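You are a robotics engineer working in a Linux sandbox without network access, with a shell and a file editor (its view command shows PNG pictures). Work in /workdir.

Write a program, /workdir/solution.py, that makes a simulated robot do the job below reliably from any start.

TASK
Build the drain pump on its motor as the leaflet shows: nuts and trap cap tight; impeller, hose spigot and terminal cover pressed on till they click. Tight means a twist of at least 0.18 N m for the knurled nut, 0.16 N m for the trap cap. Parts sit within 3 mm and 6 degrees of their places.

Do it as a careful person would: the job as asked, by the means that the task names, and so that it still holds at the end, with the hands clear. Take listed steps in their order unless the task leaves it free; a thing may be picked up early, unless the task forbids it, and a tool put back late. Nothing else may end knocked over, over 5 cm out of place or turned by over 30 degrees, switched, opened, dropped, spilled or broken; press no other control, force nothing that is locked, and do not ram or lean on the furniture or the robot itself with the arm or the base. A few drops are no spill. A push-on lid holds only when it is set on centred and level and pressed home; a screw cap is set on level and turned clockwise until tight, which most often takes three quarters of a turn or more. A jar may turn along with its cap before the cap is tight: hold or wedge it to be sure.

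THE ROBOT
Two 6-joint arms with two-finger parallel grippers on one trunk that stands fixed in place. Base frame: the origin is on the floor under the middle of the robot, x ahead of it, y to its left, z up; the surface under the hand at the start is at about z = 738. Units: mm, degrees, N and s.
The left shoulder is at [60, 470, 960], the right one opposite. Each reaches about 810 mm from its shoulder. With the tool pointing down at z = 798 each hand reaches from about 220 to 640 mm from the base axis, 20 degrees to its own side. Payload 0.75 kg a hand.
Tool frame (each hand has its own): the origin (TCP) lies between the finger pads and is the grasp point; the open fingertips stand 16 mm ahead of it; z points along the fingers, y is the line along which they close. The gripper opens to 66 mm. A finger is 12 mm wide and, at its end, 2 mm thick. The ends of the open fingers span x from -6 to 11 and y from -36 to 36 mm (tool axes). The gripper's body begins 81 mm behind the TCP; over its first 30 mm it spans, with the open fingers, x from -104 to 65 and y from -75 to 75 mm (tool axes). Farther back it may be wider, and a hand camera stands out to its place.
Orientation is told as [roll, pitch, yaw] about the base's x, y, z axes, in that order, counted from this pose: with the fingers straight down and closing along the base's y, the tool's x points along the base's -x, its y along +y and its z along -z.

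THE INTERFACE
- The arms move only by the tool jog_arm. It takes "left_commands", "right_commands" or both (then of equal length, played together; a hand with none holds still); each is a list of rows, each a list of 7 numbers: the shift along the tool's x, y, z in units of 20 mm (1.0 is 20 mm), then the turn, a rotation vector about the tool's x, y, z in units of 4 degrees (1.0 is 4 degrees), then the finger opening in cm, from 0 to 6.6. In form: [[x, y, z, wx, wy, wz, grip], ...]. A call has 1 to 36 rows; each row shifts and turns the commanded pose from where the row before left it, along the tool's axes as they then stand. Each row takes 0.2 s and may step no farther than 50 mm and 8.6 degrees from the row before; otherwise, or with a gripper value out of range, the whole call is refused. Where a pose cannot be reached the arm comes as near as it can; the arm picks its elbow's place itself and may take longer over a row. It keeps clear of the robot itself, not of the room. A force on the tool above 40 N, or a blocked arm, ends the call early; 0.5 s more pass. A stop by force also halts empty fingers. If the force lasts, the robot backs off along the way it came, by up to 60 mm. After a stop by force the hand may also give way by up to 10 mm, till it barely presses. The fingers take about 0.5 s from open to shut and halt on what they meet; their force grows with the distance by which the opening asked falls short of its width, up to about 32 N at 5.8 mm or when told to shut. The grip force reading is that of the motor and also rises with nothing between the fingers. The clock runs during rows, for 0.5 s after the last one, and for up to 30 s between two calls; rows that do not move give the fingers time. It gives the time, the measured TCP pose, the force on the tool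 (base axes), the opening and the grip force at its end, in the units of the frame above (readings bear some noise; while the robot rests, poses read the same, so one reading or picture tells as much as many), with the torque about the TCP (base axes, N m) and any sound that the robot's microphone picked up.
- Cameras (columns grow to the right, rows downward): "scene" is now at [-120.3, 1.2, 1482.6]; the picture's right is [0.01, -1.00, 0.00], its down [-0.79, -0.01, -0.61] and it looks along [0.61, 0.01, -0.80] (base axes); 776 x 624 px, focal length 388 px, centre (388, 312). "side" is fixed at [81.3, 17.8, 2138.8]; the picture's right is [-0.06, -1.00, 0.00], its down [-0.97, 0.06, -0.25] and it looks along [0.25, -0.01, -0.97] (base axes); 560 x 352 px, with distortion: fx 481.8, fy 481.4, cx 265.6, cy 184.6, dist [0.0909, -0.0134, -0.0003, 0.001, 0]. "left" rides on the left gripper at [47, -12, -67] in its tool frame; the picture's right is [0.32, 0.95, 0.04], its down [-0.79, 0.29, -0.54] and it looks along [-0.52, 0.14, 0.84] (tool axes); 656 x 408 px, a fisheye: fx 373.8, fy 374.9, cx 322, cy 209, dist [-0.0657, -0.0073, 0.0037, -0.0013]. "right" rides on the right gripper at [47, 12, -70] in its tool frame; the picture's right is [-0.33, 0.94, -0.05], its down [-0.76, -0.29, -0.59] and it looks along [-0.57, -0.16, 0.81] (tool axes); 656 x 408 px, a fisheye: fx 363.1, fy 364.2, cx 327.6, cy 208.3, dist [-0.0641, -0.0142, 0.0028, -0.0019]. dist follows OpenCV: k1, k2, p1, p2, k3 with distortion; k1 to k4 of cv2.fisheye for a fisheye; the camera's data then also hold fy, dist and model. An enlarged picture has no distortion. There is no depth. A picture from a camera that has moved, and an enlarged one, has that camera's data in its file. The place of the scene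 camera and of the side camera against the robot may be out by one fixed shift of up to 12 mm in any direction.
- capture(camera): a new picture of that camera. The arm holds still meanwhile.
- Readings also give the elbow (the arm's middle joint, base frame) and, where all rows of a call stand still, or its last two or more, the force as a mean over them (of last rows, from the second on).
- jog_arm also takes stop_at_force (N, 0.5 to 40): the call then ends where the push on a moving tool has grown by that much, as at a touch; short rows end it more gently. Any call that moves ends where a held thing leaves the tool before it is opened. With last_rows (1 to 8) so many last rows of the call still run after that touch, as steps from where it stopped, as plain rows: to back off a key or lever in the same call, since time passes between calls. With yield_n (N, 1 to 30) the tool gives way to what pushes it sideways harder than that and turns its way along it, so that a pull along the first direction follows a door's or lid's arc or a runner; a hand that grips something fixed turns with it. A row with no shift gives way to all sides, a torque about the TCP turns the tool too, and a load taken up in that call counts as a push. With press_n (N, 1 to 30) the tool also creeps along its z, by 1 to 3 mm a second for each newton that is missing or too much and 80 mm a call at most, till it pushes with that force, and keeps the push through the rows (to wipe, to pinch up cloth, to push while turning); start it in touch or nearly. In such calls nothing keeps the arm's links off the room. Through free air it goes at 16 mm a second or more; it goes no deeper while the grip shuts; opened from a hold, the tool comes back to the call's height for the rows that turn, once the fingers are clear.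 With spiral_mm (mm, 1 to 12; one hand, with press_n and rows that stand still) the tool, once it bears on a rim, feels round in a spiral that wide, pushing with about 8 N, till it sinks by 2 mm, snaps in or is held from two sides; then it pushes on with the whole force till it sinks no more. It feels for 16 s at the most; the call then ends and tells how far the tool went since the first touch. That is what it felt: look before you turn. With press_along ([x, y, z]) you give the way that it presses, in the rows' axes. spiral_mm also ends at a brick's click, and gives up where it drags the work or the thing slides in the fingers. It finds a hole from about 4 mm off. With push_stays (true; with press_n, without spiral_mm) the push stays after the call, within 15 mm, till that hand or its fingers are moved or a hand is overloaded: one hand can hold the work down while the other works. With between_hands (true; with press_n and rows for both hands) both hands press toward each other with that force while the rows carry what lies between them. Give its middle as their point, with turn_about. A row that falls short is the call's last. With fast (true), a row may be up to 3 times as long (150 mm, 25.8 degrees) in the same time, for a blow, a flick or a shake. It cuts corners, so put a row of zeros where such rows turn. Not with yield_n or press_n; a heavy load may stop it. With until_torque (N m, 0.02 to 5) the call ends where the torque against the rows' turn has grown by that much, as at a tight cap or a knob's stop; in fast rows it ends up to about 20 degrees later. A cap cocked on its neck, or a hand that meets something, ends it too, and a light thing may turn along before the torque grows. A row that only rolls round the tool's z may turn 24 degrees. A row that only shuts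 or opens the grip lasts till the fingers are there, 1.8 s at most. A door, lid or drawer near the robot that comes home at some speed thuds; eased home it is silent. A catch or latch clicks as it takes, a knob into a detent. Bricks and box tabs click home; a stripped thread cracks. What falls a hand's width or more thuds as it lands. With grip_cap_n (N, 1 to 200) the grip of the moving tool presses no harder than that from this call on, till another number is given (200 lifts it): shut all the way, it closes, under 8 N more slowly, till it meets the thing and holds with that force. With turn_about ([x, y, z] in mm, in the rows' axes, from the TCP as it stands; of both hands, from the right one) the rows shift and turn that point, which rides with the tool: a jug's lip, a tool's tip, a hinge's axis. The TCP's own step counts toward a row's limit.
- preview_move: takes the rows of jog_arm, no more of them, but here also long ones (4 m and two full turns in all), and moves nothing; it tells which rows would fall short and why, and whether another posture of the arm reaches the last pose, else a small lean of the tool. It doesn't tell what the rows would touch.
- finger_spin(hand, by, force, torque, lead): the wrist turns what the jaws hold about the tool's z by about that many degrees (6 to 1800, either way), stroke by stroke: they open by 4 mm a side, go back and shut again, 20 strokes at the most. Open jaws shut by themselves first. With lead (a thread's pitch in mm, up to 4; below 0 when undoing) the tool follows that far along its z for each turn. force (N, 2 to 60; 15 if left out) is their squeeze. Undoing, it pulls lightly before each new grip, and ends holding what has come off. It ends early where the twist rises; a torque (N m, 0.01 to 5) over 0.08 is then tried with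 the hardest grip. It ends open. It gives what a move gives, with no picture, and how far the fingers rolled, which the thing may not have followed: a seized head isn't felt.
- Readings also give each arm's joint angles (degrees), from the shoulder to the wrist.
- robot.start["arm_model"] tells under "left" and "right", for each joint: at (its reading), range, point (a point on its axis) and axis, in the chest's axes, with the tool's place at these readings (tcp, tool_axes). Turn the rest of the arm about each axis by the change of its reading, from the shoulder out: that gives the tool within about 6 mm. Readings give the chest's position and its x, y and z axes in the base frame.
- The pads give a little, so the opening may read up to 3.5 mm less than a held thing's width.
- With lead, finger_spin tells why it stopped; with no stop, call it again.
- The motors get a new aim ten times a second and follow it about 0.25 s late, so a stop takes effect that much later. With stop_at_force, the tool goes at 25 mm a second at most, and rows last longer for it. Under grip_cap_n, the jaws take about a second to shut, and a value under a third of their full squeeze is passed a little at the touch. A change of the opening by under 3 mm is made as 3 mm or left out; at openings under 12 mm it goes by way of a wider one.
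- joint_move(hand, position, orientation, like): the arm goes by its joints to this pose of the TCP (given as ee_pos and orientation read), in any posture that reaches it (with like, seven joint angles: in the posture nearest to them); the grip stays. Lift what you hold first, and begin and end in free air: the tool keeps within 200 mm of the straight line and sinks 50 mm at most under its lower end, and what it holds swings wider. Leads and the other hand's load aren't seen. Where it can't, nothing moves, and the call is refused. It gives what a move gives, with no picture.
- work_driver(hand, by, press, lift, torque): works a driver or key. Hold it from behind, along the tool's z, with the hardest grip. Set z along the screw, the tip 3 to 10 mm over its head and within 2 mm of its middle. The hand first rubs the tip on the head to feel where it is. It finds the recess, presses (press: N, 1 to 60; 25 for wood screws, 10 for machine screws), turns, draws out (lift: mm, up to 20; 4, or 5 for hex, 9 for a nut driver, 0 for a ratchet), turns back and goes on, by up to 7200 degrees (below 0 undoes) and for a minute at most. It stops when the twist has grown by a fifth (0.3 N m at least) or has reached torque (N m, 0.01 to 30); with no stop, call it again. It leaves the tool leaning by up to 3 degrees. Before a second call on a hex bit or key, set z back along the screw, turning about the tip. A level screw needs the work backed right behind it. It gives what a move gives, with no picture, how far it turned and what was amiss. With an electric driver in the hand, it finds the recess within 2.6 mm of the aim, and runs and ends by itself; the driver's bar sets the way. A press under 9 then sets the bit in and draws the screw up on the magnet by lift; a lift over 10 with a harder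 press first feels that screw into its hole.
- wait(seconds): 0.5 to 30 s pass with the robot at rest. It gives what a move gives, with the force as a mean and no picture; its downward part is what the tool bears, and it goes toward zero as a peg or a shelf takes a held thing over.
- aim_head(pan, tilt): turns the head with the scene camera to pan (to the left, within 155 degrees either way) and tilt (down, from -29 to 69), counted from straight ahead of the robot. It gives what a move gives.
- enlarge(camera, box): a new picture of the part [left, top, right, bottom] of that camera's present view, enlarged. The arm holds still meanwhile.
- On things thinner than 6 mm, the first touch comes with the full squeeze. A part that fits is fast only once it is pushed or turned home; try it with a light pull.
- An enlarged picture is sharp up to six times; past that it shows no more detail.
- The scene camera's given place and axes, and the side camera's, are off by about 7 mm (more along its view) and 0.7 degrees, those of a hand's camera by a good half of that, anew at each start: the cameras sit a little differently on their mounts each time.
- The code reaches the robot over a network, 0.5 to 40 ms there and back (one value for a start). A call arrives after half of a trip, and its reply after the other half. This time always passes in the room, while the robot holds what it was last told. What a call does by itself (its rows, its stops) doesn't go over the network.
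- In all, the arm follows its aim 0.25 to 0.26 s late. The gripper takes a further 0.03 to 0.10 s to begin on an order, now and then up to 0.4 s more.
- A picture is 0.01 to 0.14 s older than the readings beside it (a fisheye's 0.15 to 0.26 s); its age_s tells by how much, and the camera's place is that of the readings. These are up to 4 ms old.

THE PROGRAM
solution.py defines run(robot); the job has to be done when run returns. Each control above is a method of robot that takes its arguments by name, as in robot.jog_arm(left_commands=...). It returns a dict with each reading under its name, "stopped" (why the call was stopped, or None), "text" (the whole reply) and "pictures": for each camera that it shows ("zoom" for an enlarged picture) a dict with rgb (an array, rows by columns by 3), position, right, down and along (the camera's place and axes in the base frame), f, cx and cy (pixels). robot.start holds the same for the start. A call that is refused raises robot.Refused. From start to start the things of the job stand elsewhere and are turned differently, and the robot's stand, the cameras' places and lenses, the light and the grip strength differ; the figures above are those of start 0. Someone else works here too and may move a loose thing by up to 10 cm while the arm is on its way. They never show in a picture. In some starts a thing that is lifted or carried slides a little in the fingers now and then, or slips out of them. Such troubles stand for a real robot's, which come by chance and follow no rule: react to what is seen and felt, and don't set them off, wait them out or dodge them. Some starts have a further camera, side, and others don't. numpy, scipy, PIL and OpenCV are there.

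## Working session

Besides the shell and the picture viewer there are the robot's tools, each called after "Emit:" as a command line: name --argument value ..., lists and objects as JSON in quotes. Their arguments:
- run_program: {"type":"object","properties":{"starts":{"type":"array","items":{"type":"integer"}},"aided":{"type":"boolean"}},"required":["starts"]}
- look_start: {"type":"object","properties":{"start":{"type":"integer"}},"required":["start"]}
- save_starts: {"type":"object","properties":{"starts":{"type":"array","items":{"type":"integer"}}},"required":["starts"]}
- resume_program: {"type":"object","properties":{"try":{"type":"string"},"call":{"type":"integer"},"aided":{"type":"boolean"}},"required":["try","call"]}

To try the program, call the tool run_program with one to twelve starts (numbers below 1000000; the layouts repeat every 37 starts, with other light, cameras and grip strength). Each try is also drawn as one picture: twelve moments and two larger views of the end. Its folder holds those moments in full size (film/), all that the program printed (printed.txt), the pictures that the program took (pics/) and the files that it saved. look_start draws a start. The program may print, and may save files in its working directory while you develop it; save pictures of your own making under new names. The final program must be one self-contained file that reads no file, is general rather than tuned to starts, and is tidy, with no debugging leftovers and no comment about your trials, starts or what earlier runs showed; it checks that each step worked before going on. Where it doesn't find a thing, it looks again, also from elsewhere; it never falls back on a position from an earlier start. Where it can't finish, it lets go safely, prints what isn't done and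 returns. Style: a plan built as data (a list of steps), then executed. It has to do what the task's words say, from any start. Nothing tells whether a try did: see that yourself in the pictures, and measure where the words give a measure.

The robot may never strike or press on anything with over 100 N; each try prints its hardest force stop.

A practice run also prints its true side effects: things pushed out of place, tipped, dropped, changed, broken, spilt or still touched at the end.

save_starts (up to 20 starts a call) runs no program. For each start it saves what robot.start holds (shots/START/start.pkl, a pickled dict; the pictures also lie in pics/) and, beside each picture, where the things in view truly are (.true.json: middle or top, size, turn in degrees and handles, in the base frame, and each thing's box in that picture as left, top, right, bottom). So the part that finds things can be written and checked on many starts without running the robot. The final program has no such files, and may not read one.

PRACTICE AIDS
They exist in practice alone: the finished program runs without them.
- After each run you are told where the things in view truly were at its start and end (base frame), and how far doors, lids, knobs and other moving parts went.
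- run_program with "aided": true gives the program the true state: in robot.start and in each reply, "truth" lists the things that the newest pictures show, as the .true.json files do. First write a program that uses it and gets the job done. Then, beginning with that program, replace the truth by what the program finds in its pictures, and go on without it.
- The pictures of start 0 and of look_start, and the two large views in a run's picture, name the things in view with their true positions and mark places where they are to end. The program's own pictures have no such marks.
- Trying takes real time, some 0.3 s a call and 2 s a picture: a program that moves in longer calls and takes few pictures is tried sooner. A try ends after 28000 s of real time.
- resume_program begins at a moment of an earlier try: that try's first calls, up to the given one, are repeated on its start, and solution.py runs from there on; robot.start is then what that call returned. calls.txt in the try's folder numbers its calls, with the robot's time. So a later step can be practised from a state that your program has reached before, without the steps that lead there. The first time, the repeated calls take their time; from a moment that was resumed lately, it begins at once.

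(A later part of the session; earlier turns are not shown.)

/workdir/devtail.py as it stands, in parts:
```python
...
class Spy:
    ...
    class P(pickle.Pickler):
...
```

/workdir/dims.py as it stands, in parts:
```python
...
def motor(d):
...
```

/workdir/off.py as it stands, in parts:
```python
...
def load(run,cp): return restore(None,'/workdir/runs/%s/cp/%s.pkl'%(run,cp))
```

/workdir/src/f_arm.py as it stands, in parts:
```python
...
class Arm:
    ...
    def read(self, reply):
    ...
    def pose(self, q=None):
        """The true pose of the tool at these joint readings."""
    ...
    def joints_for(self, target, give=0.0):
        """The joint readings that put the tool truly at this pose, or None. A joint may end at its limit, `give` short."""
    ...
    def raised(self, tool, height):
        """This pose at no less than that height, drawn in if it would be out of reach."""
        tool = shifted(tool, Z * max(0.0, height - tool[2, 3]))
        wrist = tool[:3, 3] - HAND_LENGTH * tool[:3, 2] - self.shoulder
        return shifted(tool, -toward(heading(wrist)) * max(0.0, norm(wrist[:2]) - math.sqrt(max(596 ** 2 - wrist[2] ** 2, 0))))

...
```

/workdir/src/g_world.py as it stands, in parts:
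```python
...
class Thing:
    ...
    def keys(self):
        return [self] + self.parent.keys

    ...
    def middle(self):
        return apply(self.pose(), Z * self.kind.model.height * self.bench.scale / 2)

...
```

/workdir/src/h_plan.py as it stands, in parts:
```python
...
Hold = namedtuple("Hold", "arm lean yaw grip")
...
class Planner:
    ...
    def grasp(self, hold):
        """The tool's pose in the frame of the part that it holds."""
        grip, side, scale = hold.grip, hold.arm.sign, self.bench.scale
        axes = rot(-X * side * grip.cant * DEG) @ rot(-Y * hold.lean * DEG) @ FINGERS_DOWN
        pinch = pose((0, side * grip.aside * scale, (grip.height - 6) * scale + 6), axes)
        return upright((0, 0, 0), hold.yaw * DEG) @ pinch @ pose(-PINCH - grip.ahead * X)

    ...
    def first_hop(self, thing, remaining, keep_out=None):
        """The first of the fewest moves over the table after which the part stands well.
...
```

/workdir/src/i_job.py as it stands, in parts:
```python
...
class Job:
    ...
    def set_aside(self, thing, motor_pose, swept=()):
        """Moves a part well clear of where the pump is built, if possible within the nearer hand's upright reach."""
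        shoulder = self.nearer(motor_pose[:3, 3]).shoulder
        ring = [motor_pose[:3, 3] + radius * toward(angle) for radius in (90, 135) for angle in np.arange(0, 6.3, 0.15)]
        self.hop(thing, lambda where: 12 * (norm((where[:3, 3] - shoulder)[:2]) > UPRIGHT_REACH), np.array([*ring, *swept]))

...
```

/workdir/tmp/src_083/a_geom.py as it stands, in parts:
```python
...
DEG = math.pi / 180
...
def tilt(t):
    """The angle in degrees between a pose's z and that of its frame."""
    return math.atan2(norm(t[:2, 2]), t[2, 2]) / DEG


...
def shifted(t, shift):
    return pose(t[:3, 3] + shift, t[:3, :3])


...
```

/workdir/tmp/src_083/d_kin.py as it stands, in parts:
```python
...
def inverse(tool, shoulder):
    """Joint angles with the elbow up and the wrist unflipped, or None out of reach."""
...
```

```bash
cd /workdir && cat src/h_plan.py
```

```text
# ---------------------------------------------------------------- choosing holds and ways

Hold = namedtuple("Hold", "arm lean yaw grip")
Pull = namedtuple("Pull", "cost hold post stage goal swept in_the_way")
YAWS = range(0, 360, 15)
UPRIGHT_REACH, POST_GRIP = 562, Grip(69, 13.8)
PLATE = np.array(list(itertools.product(np.linspace(-75, 75, 11), np.linspace(-105, 80, 13), [0])))
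LEANS = (0, 15, 28, 34, 40, 46, 52)
CARRY_LEANS = (*LEANS, 62, 75, 90, 105, 118, 128, 134, 140, 146, 160, 180, -40, -90, -140)


class Planner:
    def __init__(self, bench, arms):
        self.bench, self.arms, self.tried = bench, arms, []

    def grasp(self, hold):
        """The tool's pose in the frame of the part that it holds."""
        grip, side, scale = hold.grip, hold.arm.sign, self.bench.scale
        axes = rot(-X * side * grip.cant * DEG) @ rot(-Y * hold.lean * DEG) @ FINGERS_DOWN
        pinch = pose((0, side * grip.aside * scale, (grip.height - 6) * scale + 6), axes)
        return upright((0, 0, 0), hold.yaw * DEG) @ pinch @ pose(-PINCH - grip.ahead * X)

    def width(self, kind, hold):
        return self.bench.scale * (36 if kind.model is COVER and 45 < hold.yaw % 180 < 135 else hold.grip.width)

    def effort(self, arm, tool, opening, obstacles):
        """How awkward this pose is for the arm; infinite where it is out of reach or blocked."""
        wrist = tool[:3, 3] - HAND_LENGTH * tool[:3, 2] - arm.shoulder
        span = max(norm(wrist), norm(wrist + 30 * Z))
        if tool[2, 2] > -0.5 or abs(tool[2, 1]) > 0.55 or not 150 < span < 594:
            return math.inf
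        q = inverse(tool, arm.shoulder) - arm.zeros()
        if (q < JOINT_LOW + JOINT_MARGIN).any() or (q > JOINT_HIGH - JOINT_MARGIN).any() or q[4] < 15 * DEG or abs(q[3]) > 110 * DEG:
            return math.inf
        room = min(hand_room(apply(inv(tool), obstacles), opening), apply(tool, HAND_CORNERS)[:, 2].min() - self.bench.top)
        if tool[0, 3] < 340 and room > 0:
            # The robot keeps its hands off its own stand by its readings, not by their true place.
            spare = hand_room(apply(inv(forward(q, arm.shoulder) @ inv(arm.pose(q)) @ tool), STAND), Arm.WIDE)
            room = min(room, max(spare - 8, 1.5 + spare / 12))
        if room < 1.5 or apply(tool, 14 * Z)[2] - abs(tool[2, 1]) * opening / 2 < self.bench.top + 1:
            return math.inf
        return 30 / room + max(0, span - 560) / 25 + (q[5] / 2) ** 4 + 3 * (1 + tool[2, 2]) + 6 * abs(tool[2, 1]) + 0.15 / q[4] ** 2

    def holds(self, kind, where, grip, leans, obstacles, yaws=None):
        """All ways of holding a part at this pose, with their efforts."""
        obstacles = obstacles[np.hypot(*(obstacles - where[:3, 3])[:, :2].T) < 260]
        yaws = yaws or (YAWS[::6] if kind.model is COVER else YAWS)
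        options = {}
        arms = [arm for arm in self.arms if norm((where[:3, 3] - arm.shoulder)[:2]) < 790]
        leans = [lean for lean in leans if abs(abs(lean) - tilt(where)) < 60]
        for arm, lean, yaw in itertools.product(arms, leans, yaws):
            hold = Hold(arm, lean, yaw, grip)
            tool = where @ self.grasp(hold)
            effort = self.effort(arm, tool, min(self.width(kind, hold) + 8, Arm.WIDE), obstacles)
            if effort < math.inf:
                # A grip that has been tried before at this place did not get the part away.
                options[hold] = effort + sum((0.4 + 1.3 * tool[:3, 1] @ old[:3, 1]) ** 2 for old in self.tried if norm((tool - old)[:3, 3]) < 20)
        return options

    @staticmethod
    def matches(first, second, period=0):
        """(effort, hold, hold) for the best way of going from each first hold to a second one."""
        def key(hold):
            return hold.arm, hold.lean, hold.yaw % period if period else 0, round(hold.grip.cant / 90)

        best = {key(hold): hold for hold in sorted(second, key=second.get, reverse=True)}
        return [(effort + second[best[key(hold)]], hold, best[key(hold)]) for hold, effort in first.items() if key(hold) in best]

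    def spots(self, thing, obstacles):
        """Free places on the table: the roomiest in each zone of the arms' reach, and many more."""
        grid = self.bench.ground[(np.abs(self.bench.ground - (425, 0)) < (175, 500)).all(1)]
        room = cKDTree(obstacles[:, :2]).query(grid)[0] - max(thing.kind.model.radius, 22) * self.bench.scale
        for other in self.bench.things:
            if other is not thing:
                outline = cv2.convexHull(other.cloud()[:, :2].astype(np.float32))
                near = np.flatnonzero(np.hypot(*(grid - other.middle()[:2]).T) < other.kind.model.radius)
                room[[i for i in near if cv2.pointPolygonTest(outline, tuple(grid[i]), False) > 0]] = 0
        merit = np.minimum(room, 60) - 0.03 * np.hypot(*(grid - thing.middle()[:2]).T)
        far = [np.hypot(*(grid - arm.shoulder[:2]).T) for arm in self.arms]
        found = {}
        for (own, other), (near, reach) in itertools.product((far, far[::-1]), [(560, 560), (560, 650), (560, 700), (650, 650), (470, 2000)]):
            fits = np.flatnonzero((own < near) & (own > 330) & (other < reach) & (room > 14))
            if len(fits):
                found[fits[merit[fits].argmax()]] = True
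        more = []
        for i in np.argsort(np.maximum(*far) - 4 * np.minimum(room, 35)):
            if room[i] > 8 and len(more) < 45 and np.hypot(*(grid[more] - grid[i]).T).min(initial=99) > 40:
                more.append(i)
        return grid[list(found)], grid[more]

    def resting(self, thing, spot, axes):
        where = pose((*spot, 0), axes) @ pose(-Z * thing.kind.model.height / 2)
        return shifted(where, Z * (self.bench.top - thing.cloud(where)[:, 2].min()))

    def carry_holds(self, kind, where, obstacles):
        """All ways of holding a part at this pose to move it over the table."""
        holds = self.holds(kind, where, kind.waist, CARRY_LEANS, obstacles)
        if kind.model is COVER:
            askew = self.holds(kind, where, kind.waist, LEANS, obstacles, [*YAWS[1::6], *YAWS[5::6]])
            holds.update({hold: effort + 4.5 for hold, effort in askew.items()})
        if where[0, 3] < 215 and 20 < kind.waist.height < 30:
            # Right by the stand, the fingers only have room below its edge.
            holds.update(self.holds(kind, where, kind.waist._replace(height=13), CARRY_LEANS, obstacles))
        if abs(tilt(where) - 90) < 10 and kind.model.height < 55 and not kind.model.lines:
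            for cant in (-90, 90):
                ends = self.holds(kind, where, kind.waist._replace(height=kind.model.height / 2, width=kind.model.height, cant=cant), (0,), obstacles)
                holds.update({hold: effort + 6 for hold, effort in ends.items()})
        return holds

    def first_hop(self, thing, remaining, keep_out=None):
        """The first of the fewest moves over the table after which the part stands well.
        remaining(pose) is the effort left from such a pose. Gives the hold, and the pose and hold to set it down."""
        kind, obstacles = thing.kind, self.bench.obstacles(thing)
        picks, period = self.carry_holds(kind, thing.pose(), obstacles), kind.period
        best, more = self.spots(thing, obstacles if keep_out is None else np.vstack([obstacles, keep_out]))
        standing = [rot(Z * yaw * DEG) for yaw in range(0, period or 1, 30)]
        lying = [rot(Z * yaw * DEG) @ rot(Y * 90 * DEG) for yaw in (45, 135, 225, 315) if tilt(thing.pose()) > 20]
        stops, efforts = [], []
        for spots, postures in ((best, standing), (more, standing), (best, lying)) if picks else ():
            for spot, axes in itertools.product(spots, postures):
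                where = self.resting(thing, spot, axes)
                stops.append((where, {hold: effort for hold, effort in self.carry_holds(kind, where, obstacles).items() if effort < 8}))
                efforts.append(remaining(where) if tilt(axes) < 20 or keep_out is not None else math.inf)
            for _ in range(3):
                onward = {}
                for (where, holds), rest in zip(stops, efforts):
                    for hold, effort in holds.items():
                        if effort + rest < onward.get(hold, (math.inf,))[0]:
                            onward[hold] = effort + rest, where
                totals = {hold: effort for hold, (effort, _) in onward.items()}
                efforts = [min([rest] + [8 + match[0] for match in self.matches(holds, totals, period)]) for (_, holds), rest in zip(stops, efforts)]
            ways = self.matches(picks, totals, period)
            if ways:
                _, pick, place = min(ways, key=lambda way: way[0])
                return pick, onward[place][1], place
        raise Trouble(f"no way to move the {kind.name}")

    def overhang(self, where):
        """How far the base plate stands out over the table's edge, with the motor at this pose."""
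        return cKDTree(self.bench.ground).query(apply(where, PLATE * self.bench.scale)[:, :2])[0].max() - 42

    def shortfall(self, where, sites):
        """How far the worst of these sites lies beyond an upright hand's reach, with the motor at this pose."""
        def distance(arm, site):
            out = (apply(where, np.array([*site, 0]) * self.bench.scale) - arm.shoulder)[:2]
            # The wrist cannot turn its camera straight outward, so the hand leans out over a cover on the far side.
            return norm(out) + spare * (site == AXIS) + 62 * (site == TERMINALS and unit(out) @ where[:2, 1] < -0.91)

        # As far as the table's edge allows, the axis keeps well inside, which leaves room to pass parts between the hands.
        spare = np.clip(24 - 4 * self.overhang(where), 0, 62)
        return max(min(distance(arm, site) for arm in self.arms) for site in set(sites)) - UPRIGHT_REACH

    def pull(self, sites):
        """The best way to draw the motor by a post toward a shoulder until these sites are within reach."""
        bench, motor, pulls = self.bench, self.bench.motor, []
        loose = [thing for thing in bench.things if thing.loose]
        fixed = bench.obstacles(*[thing for thing in loose if thing.kind.waist])
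        for arm, stud in itertools.product(self.arms, STUDS):
            post, poses = pose(np.array([*stud, 0]) * bench.scale), [motor.pose()]
            foot = (poses[0] @ post)[:3, 3]
            way = unit((arm.shoulder - foot) * (1, 1, 0))
            while len(poses) < 34 and self.shortfall(poses[-1], sites) > -8:
                balance = apply(poses[-1], -20 * Y)
                poses.append(shifted(turned(poses[-1], np.cross((poses[-1] @ post)[:3, 3] - balance, way) * 8e-4, balance), 10 * way))
            holds = self.holds(motor.kind, poses[0] @ post, POST_GRIP, LEANS, fixed[np.hypot(*(fixed - foot)[:, :2].T) > 8.5])
            efforts, stages = {}, {}
            for hold in (hold for hold in holds if hold.arm is arm and (foot - poses[0][:3, 3]) @ way > -47):
                # The post creeps out of fingers that close across the pull, so these draw it a short way only.
                tool = poses[0] @ post @ self.grasp(hold)
                across = abs(np.cross(way, tool[:3, 1])[2])
                count = sum(norm(rotvec(inv(poses[0]) @ where)) < 28 * DEG for where in poses[:16 if across < 0.55 else 7])
                stages[hold] = [shifted(tool, 10 * i * way) for i in range(count)]
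                swung = motor.cloud(poses[count - 1])[np.hypot(*(MOTOR.cloud[:, :2] - stud).T) > 8.5]
                efforts[hold] = holds[hold] + 15 * across ** 2 + self.effort(arm, stages[hold][-1], 22, np.vstack([swung, bench.obstacles(*bench.things)]))
            if min(efforts.values(), default=math.inf) < math.inf:
                hold, swept = min(efforts, key=efforts.get), np.vstack([apply(where, PLATE * bench.scale) for where in poses[::-2]])
                room = {thing: cKDTree(swept[:, :2]).query(thing.cloud()[:, :2])[0] for thing in loose}
                hands = [inv(tool) for tool in stages[hold][::-2]]
                ahead = [thing for thing in loose if (thing.middle() - motor.middle()) @ way > 0]
                in_the_way = [thing for thing in ahead if thing.kind.waist
                              and min(room[thing].min() - 18, *(hand_room(apply(hand, thing.cloud()), 40) - 10 for hand in hands)) < 0]
                rubbing = sum(np.mean(room[thing] < 12) ** 0.5 for thing in ahead if not thing.kind.waist)
                cost = (10 * len(poses) + 4 * efforts[hold] + 1.5 * norm(rotvec(inv(poses[0]) @ poses[-1])) / DEG + 0.25 * max(0, self.overhang(poses[-1]) + 8) ** 2
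                        + sum(20 + 1.2 * thing.kind.model.radius for thing in in_the_way) + 1500 * rubbing)
                pulls.append(Pull(cost, hold, post, poses[len(stages[hold]) - 1], poses[-1], swept, in_the_way))
        if not pulls:
            raise Trouble("the motor is out of reach")
        return min(pulls, key=lambda pull: pull.cost)

    def way(self, arm, target, load=None):
        """Joint readings up, across at a clear height and down to the target."""
        start, obstacles = arm.pose(), self.bench.obstacles(load)
        tree = cKDTree(obstacles)
        carried = apply(inv(start), load.cloud()[::3]) if load else np.array([PINCH])
        for height in self.bench.top + np.arange(70, 400, 30):
            up, over = arm.raised(start, height), arm.raised(target, height)
            rise, first, fall = arm.line(start, up), arm.line(over, over)[0], arm.line(over, target, 25.0)
            count = int(max(norm((over - up)[:3, 3]) / 36, np.abs(first - rise[-1]).max() / (7 * DEG))) + 1
            across = [rise[-1] + (first - rise[-1]) * i / count for i in range(count + 1)]
            if all(hand_room(apply(inv(tool), obstacles), arm.WIDE) > 24 and tree.query(apply(tool, carried), distance_upper_bound=26)[0].min() > 26
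                   and apply(tool, carried)[:, 2].min() > self.bench.top + 35 for tool in map(arm.pose, across)):
                break
        return rise + across + fall
```

```bash
cd /workdir && cat src/f_arm.py; cat off.py st.sh tr.sh
```

```text
# ---------------------------------------------------------------- one arm

class Trouble(Exception):
    """A move or a check did not come out as it should."""


class Slip(Trouble):
    """A held thing has left the fingers."""


class Arm:
    """Drives one hand to true poses, allowing for the arm's errors and its joints' friction."""
    # joint zeros, joint gains, sag, link lengths, shoulder shift, shoulder tilt
    ERRORS = np.r_[np.array([1.5, 1.5, 1.5, 3, 2, 2]) * DEG, [0.007] * 6, [0.6 * DEG] * 2, 1.5, 1.5, 1.5, [3.0] * 3, [0.4 * DEG] * 2]
    SLACK = np.r_[[0.35] * 3, [0.08 * DEG] * 3]
    STIFFNESS = np.array([43.0, 125, 160, 12, 42, 9]) * 1000    # N mm per radian
    FRICTION = np.array([0.13, 1.25, 0.52, 0.12, 0.28, 0.2]) * DEG
    SAG = np.array([0, -1.5, -0.45, 0, 0, 0]) * DEG
    WIDE = 66.0

    def __init__(self, robot, belief, side):
        self.robot, self.belief, self.side = robot, belief, side
        self.sign = 1 if side == "left" else -1
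        self.shoulder = np.add(robot.start["chest position"], robot.start["arm_model"][side]["point"][1])
        self.parking = pose((280, 500 * self.sign, 1070), FINGERS_DOWN)
        self.keys = [(side, "errors"), (side, "slack"), (side, "mount")]
        for key, deviation in zip(self.keys, (self.ERRORS, self.SLACK, np.r_[[3.5] * 3, [0.3 * DEG] * 3])):
            belief.reset(key, 0, deviation)
        self.q, self.opening, self.holding, self.clicked, self.trim = None, self.WIDE, 0.0, False, np.zeros((2, 6))
        self.read(robot.start)
        self.aimed(self.q + self.band(self.q).mean(0))
        self.lens = robot.start["pictures"][side]
        self.bracket = inv(forward(self.q, self.shoulder)) @ View(self.lens).told

    def read(self, reply):
        side = self.side
        axes = Rotation.from_euler("xyz", reply[side + "_orientation"], degrees=True).as_matrix() @ FINGERS_DOWN
        q = inverse(pose(reply[side + "_ee_pos"], axes), self.shoulder)
        joints = np.delete(reply[side + "_joint angles"], 2) * DEG * [-self.sign, 1, 1, -self.sign, 1, -self.sign]
        q = joints if q is None or np.abs(q - joints).max() > 0.5 * DEG else q
        if self.q is not None:
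            self.belief.fade(self.keys[1], math.exp(-0.05 - norm(q - self.q) / (25 * DEG)), self.SLACK)
        self.q, self.reply, self.width = q, reply, reply[side + "_width"]
        self.clicked |= "snap" in (reply.get("heard") or "")

    def aimed(self, q, adrift=True):
        """Notes the joint angles that the robot aims at; while it is adrift they are a guess."""
        self.aim, self.sent, self.adrift = q, forward(q, self.shoulder), adrift

    def pose(self, q=None):
        """The true pose of the tool at these joint readings."""
        q = self.q if q is None else q
        zeros, gains, sag, longer, shift, tilt = np.split(self.belief[self.keys[0]], [6, 12, 14, 17, 20])
        true = q + zeros + gains * (q - (0, 0.5, 1.2, 0, 1.5, 0))
        true[1:3] += sag * (self.load(q)[1:3] - 1)
        result = turned(forward(true, self.shoulder + shift, longer), (*tilt, 0), self.shoulder)
        return result @ twist(self.belief[self.keys[1]])

    def zeros(self):
        return self.belief[self.keys[0]][:6]

    def mount(self):
        return self.bracket @ twist(self.belief[self.keys[2]])

    def camera(self):
        return self.pose() @ self.mount()

    def joints_for(self, target, give=0.0):
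        """The joint readings that put the tool truly at this pose, or None. A joint may end at its limit, `give` short."""
        aim = shifted(target, -self.belief[self.keys[0]][17:20])
        for _ in range(4):
            q = inverse(aim, self.shoulder)
            if q is None:
                return None
            q = q - self.zeros()
            miss = target @ inv(self.pose(q))
            aim = miss @ aim
            if norm(apply(miss, target[:3, 3]) - target[:3, 3]) < 0.02:
                break
        return q.clip(JOINT_LOW, JOINT_HIGH) if (q > JOINT_LOW - give).all() and (q < JOINT_HIGH + give).all() else None

    def raised(self, tool, height):
        """This pose at no less than that height, drawn in if it would be out of reach."""
        tool = shifted(tool, Z * max(0.0, height - tool[2, 3]))
        wrist = tool[:3, 3] - HAND_LENGTH * tool[:3, 2] - self.shoulder
        return shifted(tool, -toward(heading(wrist)) * max(0.0, norm(wrist[:2]) - math.sqrt(max(596 ** 2 - wrist[2] ** 2, 0))))

    @staticmethod
    def load(q):
        """Weight borne by each joint, as a share of that with the arm well out."""
        forearm = math.sin(q[1] + q[2])
        return np.array([1, 0.75 * math.sin(q[1] + 0.2) + 0.46 * forearm, forearm, 1, 1, 1])

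    def band(self, q):
        """How far the command leads each joint when it turns down and when it turns up."""
        load = self.load(q)
        return self.trim + self.SAG * load + np.outer((-1, 1), self.FRICTION * (0.42 + 0.58 * load))

    def strain(self, q, force):
        """The joints' deflection under a force at the fingertips."""
        wrench = np.r_[force, np.cross(16 * self.pose(q)[:3, 2], force)]
        return jacobian(q + self.zeros(), self.shoulder).T @ wrench / self.STIFFNESS

    def call(self, rows, **options):
        rows = [[*map(float, row / np.repeat([20, 4], 3)), self.opening / 10] for row in rows]
        self.read(self.robot.jog_arm(**{self.side + "_commands": rows}, **options))
        if self.reply["stopped"]:
            self.aimed(self.q)
            raise (Slip if "left the tool" in self.reply["stopped"] else Trouble)(f"the {self.side} arm was {self.reply['stopped']}")

    def home(self):
        """Goes to the parking place by its joints, after which the commanded pose is known exactly."""
        self.read(self.robot.joint_move(hand=self.side, position=self.parking[:3, 3].tolist(), orientation=[0, 0, 0]))
        self.aimed(inverse(self.parking, self.shoulder), adrift=False)

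    def torque(self):
        """The torque that resists a clockwise roll."""
        return -float(self.reply[self.side + "_torque"] @ forward(self.q, self.shoulder)[:3, 2])

    def grip(self, opening, squeeze=200):
        self.opening = float(np.clip(opening, 0, self.WIDE))
        self.call(np.zeros((2, 6)), grip_cap_n=squeeze)

    def command(self, aims):
        """Sends joint commands as rows. The robot takes rows to 0.1 mm and 0.01 degrees, so each
        row makes up for the rounding of the one before."""
        rows, aims = [], list(aims)
        while aims:
            way, step = aims[0] - self.aim, untwist(inv(self.sent) @ forward(aims[0], self.shoulder))
            count = max(norm(step[:3]) / 46, norm(step[3:]) / (8.2 * DEG), np.abs(way).max() / (12 * DEG))
            if not way[:5].any():
                step[:5], count = 0, abs(way[5]) / (23 * DEG)
            if count > 1:
                aims[:1] = [self.aim + way * share for share in np.linspace(0, 1, int(count) + 2)[1:]]
                continue
            rows.append(np.r_[step[:3].round(1), (step[3:] / DEG).round(2)])
            self.aim, self.sent = aims.pop(0), self.sent @ twist(rows[-1] * np.repeat([1, DEG], 3))
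            if len(rows) == 36 or not aims:
                self.call(rows)
                rows = []

    def roll(self, by):
        """Turns the last joint alone by so many degrees."""
        self.command([self.aim + (0, 0, 0, 0, 0, by * DEG)])

    def shake(self, by=16):
        """Rolls to and fro, which sheds rubber that is barely held or clings to a finger."""
        self.command([self.aim + (0, 0, 0, 0, 0, way * by * DEG) for way in (1, -1, 1, -1, 1, -1, 0)])

    def follow(self, path, push=None):
        """Leads the joints along a path of readings; push (N) builds up along it."""
        aims, at, lead = [], self.q, np.clip(self.aim - self.q, *self.band(self.q))
        for i, q in enumerate(path):
            low, high = self.band(q)
            moving = np.abs(q - at) > 0.05 * DEG
            lead = np.where(moving, np.where(q > at, high, low), lead)
            at = np.where(moving, q, at)
            aims.append(q + lead)
            if push is not None:
                strain = self.strain(q, np.broadcast_to(push, (len(path), 3))[i])
                aims[-1] = q + strain + np.where(moving, lead, np.clip(lead + 2 * strain, low, high))
        self.command(aims)

    def line(self, start, target, step=40.0):
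        """Joint readings along the straight way between two true poses."""
        shift, turn = target[:3, 3] - start[:3, 3], rotvec(target[:3, :3] @ start[:3, :3].T)
        count = int(max(norm(shift) / step, norm(turn) / (7 * DEG))) + 1
        path = [self.joints_for(pose(start[:3, 3] + share * shift, rot(share * turn) @ start[:3, :3]), 20 * DEG)
                for share in np.arange(1, count + 1) / count]
        if any(q is None for q in path):
            raise Trouble("the way is out of reach")
        return path

    def move(self, target, step=15.0, push=None):
        self.follow(self.line(self.pose(), target, step), push)

    def lift(self, by, step=10.0):
        tool = self.pose()
        self.move(self.raised(shifted(tool, leeway(tool) * (tool[2, 3] < 800)), tool[2, 3] + by), step)

    def press(self, force):
        self.follow([self.q] * 2, -force * Z)

    def relax(self):
        """Takes the push out of the joints without moving them."""
        slack = self.q + self.band(self.q).mean(0)
        self.command([(self.aim + slack) / 2, slack])

    def settle(self, target, within, point=PINCH):
        """Backs off upward and comes in again until a point of the tool rests over its place.
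        The joints stick and slip, so every approach ends a little differently."""
        back = np.array([-0.35, -0.7, -0.9, 1.0, 1.6, -1.2]) * DEG
        q = self.line(target, target)[0]
        for attempt in range(9):
            miss = apply(self.pose(), point) - apply(target, point)
            if norm(miss * (1, 1, 0.35)) < within * (1 + 0.12 * attempt) and norm(rotvec(inv(target) @ self.pose())) < 1.2 * within * DEG:
                break
            self.follow([q + back * share for share in (1, 1, 0.6, 0.3, 0.1, 0)])
            gap = np.clip(q - self.q, -DEG, DEG)
            self.trim[(back < 0) * 1, range(6)] += gap * np.where(np.abs(gap) > 0.3 * np.abs(back), 0.6, 0.3)
            self.trim = np.clip(self.trim, -0.7 * DEG, 0.7 * DEG)
        log("  settle", attempt, miss, self.trim[(back < 0) * 1, range(6)] / DEG)  # dev

    def look(self, point, half_angle):
        """An enlarged picture round a point, with the fingers masked out."""
        self.read(self.robot.wait(seconds=0.5))
        x, y, z = apply(inv(self.camera()), point)
        bent = math.atan2(math.hypot(x, y), z) / max(math.hypot(x, y), 1e-6) * self.lens["f"]
        rows, columns = self.lens["rgb"].shape[:2]
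        half = half_angle * DEG * self.lens["f"]
        u, v = np.clip(self.lens["cx"] + bent * x, half, columns - half), np.clip(self.lens["cy"] + bent * y, 20, rows - 20)
        box = [int(u - half), int(v - 20), int(u + half), int(v + 20)]
        view = View(self.robot.enlarge(camera=self.side, box=box)["pictures"]["zoom"])
        outlines = [[(8.8, -0.5, 16.6), (-1.9, -0.5, 16.6), (8.8, 3.2, 16.6), (-28, 7, -56), (18.6, 25, -34), (10, 7, -50), (0, 30, -50)],
                    [(19, 8, -34), (19.5, 28, -34), (21, 30, -39), (21, 30, -46), (20, 8, -44), (0, 8, -56), (0, 44, -56)]]
        for side, outline in itertools.product((-1, 1), outlines):
            corners = apply(inv(self.mount()), [(x, side * (self.width / 2 + y), z) for x, y, z in outline])
            cv2.fillConvexPoly(view.free, cv2.convexHull(view.project(corners).clip(-9000, 9000).astype(np.int32)), 0)
        return view
import sys,glob,os
sys.path.insert(0,'/workdir')
exec(''.join(open(f).read() for f in sorted(glob.glob('/workdir/src/*.py')))); exec(open('/workdir/devtail.py').read())
def log(*a): print(*a)
def load(run,cp): return restore(None,'/workdir/runs/%s/cp/%s.pkl'%(run,cp))
#!/bin/bash
# st.sh run step [lines] [exclude]
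awk -v a="CHECKPOINT $2 " -v b="CHECKPOINT $(( $2 + 1 )) " '$0~a{f=1} $0~b{f=0} f' runs/$1/log.txt | grep -v -E "${4:-see .* ok|  at |settle|hop }" | tr -s ' ' | sed 's/^\([0-9]*\) [0-9]* /\1 /; s/ range.*//; s/\(\.[0-9]\)[0-9]\([] ]\)/\1\2/g' | cut -c1-130 | head -${3:-40}
#!/bin/bash
# tr.sh run [before]: troubles with context
for f in runs/$1*/log.txt; do grep -v -E 'stops so far|yellow|settle' $f | grep -B${2:-1} -A2 TROUBLE | grep -E -v '^--|see .* (motor|rotor block|housing) ok' | tr -s ' ' | sed "s/^\([0-9]*\) [0-9]* /$(echo $f | sed 's/.*start//; s/\/.*//'): \1 /; s/ range.*//" | cut -c1-130 | head -${3:-12}; done
```

```bash
cd /workdir && ./tr.sh 086_start20 6 40; echo; ./tr.sh 086_start57 6 20; sed -n 128,136p runs/086_start20/calls.txt | cut -c1-250; cat devtail.py | head -80
```

```text
20: 127 among 90.03 0.46
20: 127 among 179.96 0.49
20: 127 among 89.97 0.44
20: 127 see 27 terminal cover ok 0.7 430 [ 0. -0.3 1.7 0.4 0.7 0.1]
20: 130 at [-0.2 -0.68 -0.13]
20: 131 width 37.0 37.52 22.7
20: 132 TROUBLE the way is out of reach
20: 165 width 37.0 37.54 22.2
20: 169 taken 0 0.05
20: 172 see 31 terminal cover ok 0.77 234 [ 0.3 0.3 -0.5 -1.2 -0.8 0.1]
20: 172 held [-4.88 0.33 18.75] [ 37.37 -0.82 -43.42]
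20: 177 hop magnet rotor [191.11 -79.19 778.24] [ 366. -324. 744.77] [0. 0. 1.] (28, 90, Grip(height=28, width=20, ahead=3.0, dent
20: 177 take magnet rotor right 28 180 (13, 20, 3.0, 0, 0, 0)
20: 177 TROUBLE the way is out of reach
20: 1042 held [ 9.4 -0.04 24.84] [-26.58 -0. -50.76]
20: 1044 lowered [-0.75 -0.13 7.41] 5.91
20: 1045 lowered [-0.66 -0.02 7.32] 5.82
20: 1046 lowered [-0.22 -0.19 7.41] 5.9
20: 1048 TROUBLE the check valve does not go in
20: 1160 held [ 8.59 0.04 25.27] [-26.26 -0.49 -50.92]
20: 1162 lowered [-0.87 0.43 7.71] 6.19
20: 1163 lowered [-0.73 0.4 7.6 ] 6.09
20: 1164 lowered [-0.31 0.34 7.7 ] 6.17
20: 1166 TROUBLE the check valve does not go in

57: 131 width 37.0 37.48 22.3
57: 135 taken 0 0.4
57: 138 see 27 terminal cover ok 0.75 233 [ 0.3 1.3 -0.9 1.5 -0.6 0.2]
57: 138 held [-4.98 0.26 19.33] [ 36.24 -0.45 -44.38]
57: 143 hop magnet rotor [191.42 -76.69 778.86] [ 378. -324. 745.46] [0. 0. 1.] (28, 90, Grip(height=28, width=20, ahead=3.0, dent
57: 143 take magnet rotor right 28 180 (13, 20, 3.0, 0, 0, 0)
57: 143 TROUBLE the way is out of reach
57: 205 CHECKPOINT 0 call 205
57: 205 take magnet rotor right 0 150 (50, 13, 3.0, 0, 0, 0)
57: 210 see 34 magnet rotor ok 0.68 421 [0.2 0.1 0.1 0. 0.3 0. ]
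57: 212 at [-0.33 -0.13 -0.32]
57: 213 width 12.5 13.52 11.4
57: 214 ! jog_arm {'stopped': 'stopped in row 5 (right hand): the held thing left the tool; the commanded pose is now the measured
57: 214 TROUBLE the right arm was stopped in row 5 (right hand): the held thing left the tool; the commanded pose is now the measu
57: 215 MOVED magnet rotor [373.0, -329.0, 783.0] tilt 1 by 13.43
128 235.4 s jog_arm
129 237.1 s jog_arm
130 238.8 s jog_arm
131 240.4 s jog_arm
132 242.7 s jog_arm
133 242.8 s capture
134 243.7 s jog_arm
135 246.4 s jog_arm
136 248.0 s jog_arm
import pickle,time,io,os,sys,types,traceback
np.set_printoptions(precision=2,suppress=True,linewidth=200)
DEV=types.SimpleNamespace(n=0,t=0,pic=0,file=None,truth=None,job=None,heads=set())
def log(*a):
    if DEV.file is None: DEV.file=open('log.txt','w')
    print('%d %.0f'%(DEV.n,DEV.t),*[round(float(x),2) if isinstance(x,(float,np.floating)) else x for x in a],file=DEV.file,flush=True)
def show(view,thing,fit,others,seen,before):
    if not hasattr(view,'im'):
        DEV.pic+=1; view.no=DEV.pic; view.im=(255*(view.rgb[:,:,::-1]/255.)**.65).astype(np.uint8).copy()
        cv2.drawContours(view.im,cv2.findContours(1-view.free,cv2.RETR_LIST,cv2.CHAIN_APPROX_SIMPLE)[0],-1,(160,80,0),1)
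    for p in view.samples(DEV.shape,fit.pose,others,9)[0]: cv2.circle(view.im,(int(p[0]*16),int(p[1]*16)),14,(0,255,0) if seen else (0,0,255),-1,cv2.LINE_AA,4)
    os.makedirs('v',exist_ok=True); cv2.imwrite('v/%03d.jpg'%view.no,view.im)
    log('  see',view.no,thing.kind.name,'ok' if seen else 'NO',fit.support,fit.count,(untwist(inv(before)@fit.pose)*[1,1,1,57.3,57.3,57.3]).round(1),'range',100*(norm(apply(fit.pose,Z*thing.kind.model.height/2))/norm(apply(before,Z*thing.kind.model.height/2))-1),type(thing.parent).__name__,round(norm(before[:3,3])))
class Spy:
    def __init__(s,r): s.r=r; s.start=r.start; s.Refused=r.Refused
    def __getattr__(s,k):
        def f(**kw):
            o=getattr(s.r,k)(**kw); DEV.n+=1; DEV.t=o.get('t',DEV.t); DEV.truth=o.get('truth') or DEV.truth
            odd={k:v for k,v in o.items() if v and not k.startswith(('left','right','chest','head')) and k not in('t','text','pictures','truth')}
            if odd: log('   !',k,odd)
            head=o.get('text','').split('t: ')[0].strip() if k in('jog_arm','joint_move') else ''
            if head and head not in DEV.heads: DEV.heads.add(head); log('   !!',head[:300])
            return o
        return f
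SHARED={**{('kind',k):v for k,v in KINDS.items()},**{('model',k):v.model for k,v in KINDS.items()}}
def checkpoint(job,name):
    class P(pickle.Pickler):
        def persistent_id(s,o):
            if isinstance(o,Spy): return 'robot'
            if isinstance(o,type) and globals().get(o.__name__) is o: return ('class',o.__name__)
            if isinstance(o,(Kind,Model)): return next(k for k,v in SHARED.items() if v is o)
    os.makedirs('cp',exist_ok=True)
    with open('cp/%s.pkl'%name,'wb') as f: P(f).dump((DEV.n,DEV.pic,job))
    log('CHECKPOINT',name,'call',DEV.n)
def restore(robot,path):
    class U(pickle.Unpickler):
        def persistent_load(s,k): return robot if k=='robot' else globals()[k[1]] if k[0]=='class' else SHARED[k]
    DEV.n,DEV.pic,job=U(open(path,'rb')).load()
    job.twists=getattr(job,'twists',{})
    for a in job.arms: a.clicked=getattr(a,'clicked',False)
    for t in job.bench.things: t.step=t.step and PLAN[PLAN.index(t.step)]
    return job
NAMES={'pump motor':'motor','pump housing':'housing'}
def get_truth(job):
    T=job.robot.capture(camera='scene').get('truth') or []
    for t in T: t['name']=NAMES.get(t['name'],t['name'])
    return T
def truth_report(job,step):
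    T=DEV.truth or []
    m=[t for t in T if t['name'].endswith('motor')]
    if not m: return
    m=m[0]; s=m['size'][1]/185; M=upright([*m['centre'][:2],m['foot_top_z'][0]],m['yaw']*DEG)@pose([0,12.5*s,0])
    for t in T:
        c=apply(inv(M),t['centre'])/s-(*step.site,step.seat+KINDS[step.part].model.height/2)-np.array([5.8,12.8,0])*(step.part=='housing')
        if NAMES.get(t['name'],t['name'])==step.part and norm(c[:2])<50: log('  TRUTH',step.part,c.round(1),'tilt',t.get('tilt'),'yaw',t.get('yaw'),'motor',m['centre'][:2],m['yaw'])
def truth_moves(job):
    if not DEV.truth: return
    for t in get_truth(job):
        e=[th.middle()-t['centre'] for th in job.bench.things if th.kind.name==t['name'] and th.parent]
        if t['name'] in KINDS and min(map(norm,e),default=99)>(22 if t['name'] in('motor','housing') else 10): log('  MOVED',t['name'],t['centre'],'tilt',t.get('tilt'),'by',min(map(norm,e),default=None))
def spied(f):
    return lambda robot: f(Spy(robot))
def resumed(path,first,last=13):
    def g(robot):
        job=restore(Spy(robot),path.replace('startK','start'+os.getcwd().split('start')[-1]))
        if first=='p': job.attempt(job.arrange)
        for i in range(0 if first=='p' else first,last):
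            checkpoint(job,i); job.attempt(job.fit,PLAN[i])
        checkpoint(job,last); job.stand_down()
    return g
def guarded(f):
    def g(robot):
        try: f(robot)
        except Exception as e: log(traceback.format_exc(limit=-4)); print('EXC',repr(e)[:150])
    return g
def dump(view,thing,where,spread,others,search):
    if getattr(view,'dumped',0) or view.size[0]>1500: return
    view.dumped=1; os.makedirs('gd',exist_ok=True)
    names={id(k.model):n for n,k in KINDS.items()}
    pickle.dump(dict(png=cv2.imencode('.png',view.rgb)[1],f=view.f,centre=view.centre,told=view.told,free=cv2.imencode('.png',view.free)[1],where=where,spread=spread,others=[(names[id(m)],t) for m,t in others],parent=type(thing.parent).__name__),open('gd/%04d.pkl'%DEV.n,'wb'))
```

```bash
cd /workdir && grep -E "hop|take|TROUBLE|CHECK" runs/086_start20/log.txt | head -14 | tr -s ' ' | cut -c1-200; grep -n "def leeway" -A8 src/c_parts.py; cat src/d_kin.py
cat > t30.py <<'E'
exec(open('/workdir/off.py').read())
job=load('086_start57','p')
for t in job.bench.things: print(t.kind.name,t.middle().round(),round(tilt(t.pose())))
cover=[t for t in job.bench.things if t.kind.name=='terminal cover'][0]
E
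python t30.py
```

```text
121 223 CHECKPOINT p call 121
121 223 hop terminal cover [ 197.72 -360.3 755.47] [ 462. -492. 744.99] [0. 0. 1.] (-40, 270, Grip(height=12, width=22, ahead=3.0, dent=0, cant=0, aside=0))
121 223 take terminal cover right -40 270 (12, 22, 3.0, 0, 0, 0)
132 243 TROUBLE the way is out of reach
155 268 hop terminal cover [ 199.77 -359.85 756.42] [ 462. -492. 744.61] [0. 0. 1.] (-40, 270, Grip(height=12, width=22, ahead=3.0, dent=0, cant=0, aside=0))
155 268 take terminal cover right -40 270 (12, 22, 3.0, 0, 0, 0)
169 295 taken 0 0.05
177 305 hop magnet rotor [191.11 -79.19 778.24] [ 366. -324. 744.77] [0. 0. 1.] (28, 90, Grip(height=28, width=20, ahead=3.0, dent=0, cant=0, aside=0))
177 305 take magnet rotor right 28 180 (13, 20, 3.0, 0, 0, 0)
177 305 TROUBLE the way is out of reach
196 322 hop magnet rotor [191.11 -79.19 778.16] [ 366. -324. 744.68] [0. 0. 1.] (28, 90, Grip(height=28, width=20, ahead=3.0, dent=0, cant=0, aside=0))
196 322 take magnet rotor right 28 180 (13, 20, 3.0, 0, 0, 0)
209 353 taken 0 1.0
217 363 take motor right 0 240 (69, 13.8, 3.0, 0, 0, 0)
102:def leeway(tool):
103-    """A shift across the line of closing that keeps the hand off the robot's stand on its way up from this pose."""
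104-    way = np.cross(tool[:3, 1], Z)
105-    return way * way[0] * np.clip(222 - apply(tool, PINCH)[0], 0, 30)
106-
107-
108-def hand_room(points, opening):
109-    """How near a hand comes to any of these points of its tool frame; negative where it meets them."""
110-    x, y, z = points[:, 0], np.abs(points[:, 1]), points[:, 2]


# ---------------------------------------------------------------- arm kinematics

UPPER_ARM, FOREARM, HAND_LENGTH = (59.55, 300.0), 300.0, 199.8
TOOL_AXES = np.array([[0.0, 0, 1], [0, 1, 0], [-1, 0, 0]])
FINGERS_DOWN = np.diag([-1.0, 1, -1])
JOINT_LOW = np.array([-170, -98, 14, -170, -100, -172]) * DEG
JOINT_HIGH = np.array([170, 69.5, 173, 170, 122, 172]) * DEG
JOINT_MARGIN = np.array([8, 2, 8, 8, 8, 6]) * DEG


def forward(q, shoulder, longer=(0, 0, 0)):
    r = rot(Z * q[0]) @ rot(Y * q[1])
    elbow = shoulder + r @ (UPPER_ARM[0], 0, UPPER_ARM[1] + longer[0])
    r = r @ rot(Y * (q[2] - 90 * DEG))
    wrist = elbow + r[:, 0] * (FOREARM + longer[1])
    r = r @ rot(X * q[3]) @ rot(Y * q[4]) @ rot(X * q[5])
    return pose(wrist + r[:, 0] * (HAND_LENGTH + longer[2]), r @ TOOL_AXES)


def inverse(tool, shoulder):
    """Joint angles with the elbow up and the wrist unflipped, or None out of reach."""
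    x, y, z = tool[:3, 3] - HAND_LENGTH * tool[:3, 2] - shoulder
    upper, span = math.hypot(*UPPER_ARM), math.sqrt(x * x + y * y + z * z)
    if not 60 < span < upper + FOREARM:
        return None
    bend, kink = math.acos((span ** 2 - upper ** 2 - FOREARM ** 2) / (2 * upper * FOREARM)), math.atan2(*UPPER_ARM)
    lean = math.atan2(math.hypot(x, y), z) - math.atan2(FOREARM * math.sin(bend), upper + FOREARM * math.cos(bend))
    q = [math.atan2(y, x), lean - kink, bend + kink]
    r = (rot(Z * q[0]) @ rot(Y * (q[1] + q[2] - 90 * DEG))).T @ tool[:3, :3] @ TOOL_AXES.T
    return np.array(q + [math.atan2(r[1, 0], -r[2, 0]), math.acos(np.clip(r[0, 0], -1, 1)), math.atan2(r[0, 1], r[0, 2])])


def jacobian(q, shoulder):
    """Shift (mm) and turn of the tool, in base axes, for a turn of each joint."""
    here = forward(q, shoulder)
    moved = [forward(q + step, shoulder) for step in 1e-5 * np.eye(6)]
    return 1e5 * np.array([np.r_[t[:3, 3] - here[:3, 3], rotvec(t[:3, :3] @ here[:3, :3].T)] for t in moved]).T
motor [391. -51. 805.] 0
gasket ring [409. 379. 749.] 0
knurled nut [ 335. -212.  753.] 0
trap cap [ 367. -431.  760.] 0
knurled nut [315. 423. 754.] 0
knurled nut [ 468. -347.  754.] 0
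hose spigot [ 261. -458.  763.] 90
shaft seal [ 461. -264.  753.] 0
check valve [335. 212. 759.] 0
coin strainer [ 275. -229.  767.] 0
impeller [ 413. -234.  757.] 0
housing [463. 152. 785.] 0
rotor block [263. 142. 776.] 90
terminal cover [ 199. -357.  755.] 0
magnet rotor [191. -77. 778.] 0
```

```bash
cd /workdir && cat > t30.py <<'E'
exec(open('/workdir/off.py').read())
for run in ('086_start57','086_start20'):
  job=load(run,'p'); P=job.planner
  cover=[t for t in job.bench.things if t.kind.name=='terminal cover'][0]
  rotor=[t for t in job.bench.things if t.kind.name=='magnet rotor'][0]
  arm=job.arms[1]
  h=Hold(arm,-40,270,cover.kind.waist)
  A=shifted(cover.pose()@P.grasp(h),25*Z)
  h2=Hold(arm,28,180,rotor.kind.waist._replace(height=13))
  C=shifted(rotor.pose()@P.grasp(h2),70*Z+20*X)
  for name,T in (('A',A),('C',C)):
    print(name,T[:3,3],T[:3,2],arm.joints_for(T)/DEG if arm.joints_for(T) is not None else None)
    for height in job.bench.top+np.arange(70,400,30):
        q=arm.joints_for(arm.raised(T,height),20*DEG)
        print('  ',round(height),None if q is None else (q/DEG).round(), (inverse(arm.raised(T,height),arm.shoulder)/DEG).round())
E
python t30.py
```

```text
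A [ 208.06 -356.75  788.09] [-0.64 -0.02 -0.77] [ 22.89  22.97 131.58  13.98  65.96  11.04]
   815 [ 23.  18. 132.  13.  71.  12.] [ 23.  18. 132.  15.  69.  11.]
   845 [ 23.  12. 131.  13.  77.  14.] [ 23.  12. 131.  14.  75.  13.]
   875 [ 23.   7. 130.  13.  83.  16.] [ 23.   7. 130.  14.  81.  14.]
   905 [ 23.   3. 128.  12.  89.  17.] [ 23.   3. 128.  14.  87.  16.]
   935 [ 23.  -1. 126.  12.  95.  19.] [ 23.  -1. 126.  14.  93.  17.]
   965 [ 23.  -4. 123.  13. 101.  20.] [ 23.  -4. 123.  14.  99.  19.]
   995 [ 23.  -7. 119.  13. 107.  21.] [ 23.  -7. 120.  14. 105.  20.]
   1025 [ 23.  -9. 115.  13. 112.  23.] [ 23.  -9. 116.  14. 110.  22.]
   1055 [ 23. -10. 111.  14. 118.  25.] [ 23. -10. 111.  15. 116.  23.]
   1085 [ 23. -11. 106.  15. 122.  27.] [ 23. -11. 106.  16. 122.  25.]
   1115 [ 23. -11. 100.  16. 122.  29.] [ 23. -11. 101.  17. 127.  27.]
C [213.46 -76.69 838.59] [-0.47 -0.   -0.88] [  57.85   33.26   89.58   23.15   76.13 -131.38]
   815 [  58.   33.   90.   23.   76. -131.] [  58.   33.   90.   24.   74. -133.]
   845 [  58.   33.   89.   23.   77. -131.] [  58.   32.   90.   24.   75. -132.]
   875 [  58.   30.   88.   23.   81. -129.] [  58.   29.   88.   24.   79. -130.]
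   905 [  58.   27.   86.   22.   85. -127.] [  58.   27.   86.   24.   83. -128.]
   935 [  58.   25.   83.   22.   89. -125.] [  58.   25.   84.   23.   87. -127.]
   965 [  58.   24.   80.   22.   94. -123.] [  58.   23.   80.   23.   92. -125.]
   995 [  58.   22.   76.   22.   99. -121.] [  58.   22.   76.   24.   97. -123.]
   1025 [  58.   22.   71.   23.  104. -119.] [  58.   21.   72.   24.  102. -120.]
   1055 [  58.   22.   65.   23.  109. -117.] [  58.   21.   66.   25.  107. -118.]
   1085 [  58.   23.   58.   24.  115. -114.] [  58.   22.   59.   25.  113. -115.]
   1115 [  58.   24.   49.   26.  121. -111.] [  58.   24.   50.   27.  119. -112.]
A [ 206.44 -360.12  788.14] [-0.64 -0.01 -0.77] [ 22.95  22.98 131.55  13.97  65.84  11.02]
   815 [ 23.  18. 132.  13.  71.  12.] [ 22.  18. 133.  14.  69.  11.]
   845 [ 23.  12. 131.  13.  77.  14.] [ 22.  12. 132.  14.  74.  13.]
   875 [ 23.   7. 130.  13.  82.  16.] [ 22.   7. 131.  14.  81.  14.]
   905 [ 23.   3. 128.  12.  89.  17.] [ 22.   2. 129.  13.  87.  16.]
   935 [ 23.  -1. 126.  12.  95.  18.] [ 22.  -1. 127.  13.  93.  17.]
   965 [ 23.  -4. 123.  13. 101.  20.] [ 22.  -5. 124.  14.  99.  19.]
   995 [ 23.  -7. 119.  13. 107.  21.] [ 22.  -7. 120.  14. 105.  20.]
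   1025 [ 23.  -9. 115.  13. 112.  23.] [ 22.  -9. 116.  14. 111.  22.]
   1055 [ 23. -10. 111.  14. 118.  25.] [ 22. -11. 112.  15. 116.  23.]
   1085 [ 23. -11. 106.  15. 122.  26.] [ 22. -12. 107.  16. 122.  25.]
   1115 [ 23. -11. 100.  16. 122.  28.] [ 22. -12. 101.  17. 127.  27.]
C [213.16 -79.19 838.63] [-0.47 -0.   -0.88] [  58.05   33.35   89.42   23.05   76.22 -131.42]
   815 [  58.   33.   89.   23.   76. -131.] [  58.   33.   91.   24.   74. -133.]
   845 [  58.   33.   89.   23.   77. -131.] [  58.   32.   91.   24.   75. -132.]
   875 [  58.   30.   88.   23.   81. -129.] [  58.   29.   89.   24.   79. -131.]
   905 [  58.   27.   86.   22.   85. -127.] [  58.   27.   87.   24.   83. -129.]
   935 [  58.   25.   83.   22.   90. -125.] [  58.   24.   84.   23.   87. -127.]
   965 [  58.   24.   80.   22.   94. -124.] [  58.   23.   81.   23.   92. -125.]
   995 [  58.   23.   76.   22.   99. -121.] [  58.   22.   77.   24.   97. -123.]
   1025 [  58.   22.   71.   23.  104. -119.] [  58.   21.   72.   24.  102. -121.]
   1055 [  58.   22.   65.   23.  109. -117.] [  58.   21.   67.   24.  107. -118.]
   1085 [  58.   23.   58.   24.  115. -114.] [  58.   22.   60.   25.  112. -115.]
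   1115 [  58.   25.   49.   26.  121. -111.] [  58.   23.   51.   27.  118. -112.]
```

```bash
cd /workdir && cat > t30.py <<'E'
exec(open('/workdir/off.py').read())
for run in ('086_start20',):
  job=load(run,'p'); P=job.planner
  cover=[t for t in job.bench.things if t.kind.name=='terminal cover'][0]
  rotor=[t for t in job.bench.things if t.kind.name=='magnet rotor'][0]
  arm=job.arms[1]
  out={}
  def hop(thing,remaining,keep_out=None): out['r']=P.first_hop(thing,remaining,keep_out)
  job.hop=hop
  job.set_aside(cover,job.motor.pose())
  pick,goal,place=out['r']
  B=shifted(goal@P.grasp(place),66*Z)
  for name,T in (('B',B),):
    print(name,T[:3,3],T[:3,2],arm.joints_for(T)/DEG if arm.joints_for(T) is not None else None)
    for height in job.bench.top+np.arange(70,400,30):
        q=arm.joints_for(arm.raised(T,height),20*DEG)
        print('  ',round(height),None if q is None else (q/DEG).round(), (inverse(arm.raised(T,height),arm.shoulder)/DEG).round())
  print(job.belief[arm.keys[0]])
E
python t30.py
```

```text
B [ 469.56 -487.64  828.98] [-0.56 -0.32 -0.77] [  5.66  46.88  70.63 -16.91 101.17 -20.95]
   815 [  6.  47.  71. -17. 101. -21.] [  5.  46.  72. -16.  99. -22.]
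   845 [  6.  45.  70. -17. 103. -21.] [  5.  45.  71. -16. 101. -23.]
   875 [  6.  43.  69. -17. 107. -23.] [  5.  42.  70. -16. 104. -24.]
   905 [  6.  40.  67. -18. 111. -24.] [  5.  40.  68. -17. 108. -25.]
   935 [  6.  39.  65. -18. 115. -25.] [  5.  38.  66. -17. 113. -26.]
   965 [  6.  37.  61. -19. 120. -27.] [  5.  37.  62. -18. 117. -28.]
   995 [  6.  36.  57. -20. 122. -29.] [  5.  36.  58. -19. 122. -30.]
   1025 [  6.  36.  51. -21. 122. -31.] [  5.  36.  53. -20. 127. -32.]
   1055 [  6.  37.  44. -23. 122. -34.] [  5.  36.  46. -22. 133. -35.]
   1085 None [  5.  39.  36. -25. 140. -39.]
   1115 None [  5.  37.  32. -28. 145. -43.]
[-0.   -0.    0.    0.02 -0.03 -0.02 -0.    0.   -0.   -0.    0.    0.   -0.   -0.   -0.12 -0.51 -0.19 -1.84 -3.21 -0.64  0.    0.  ]
```

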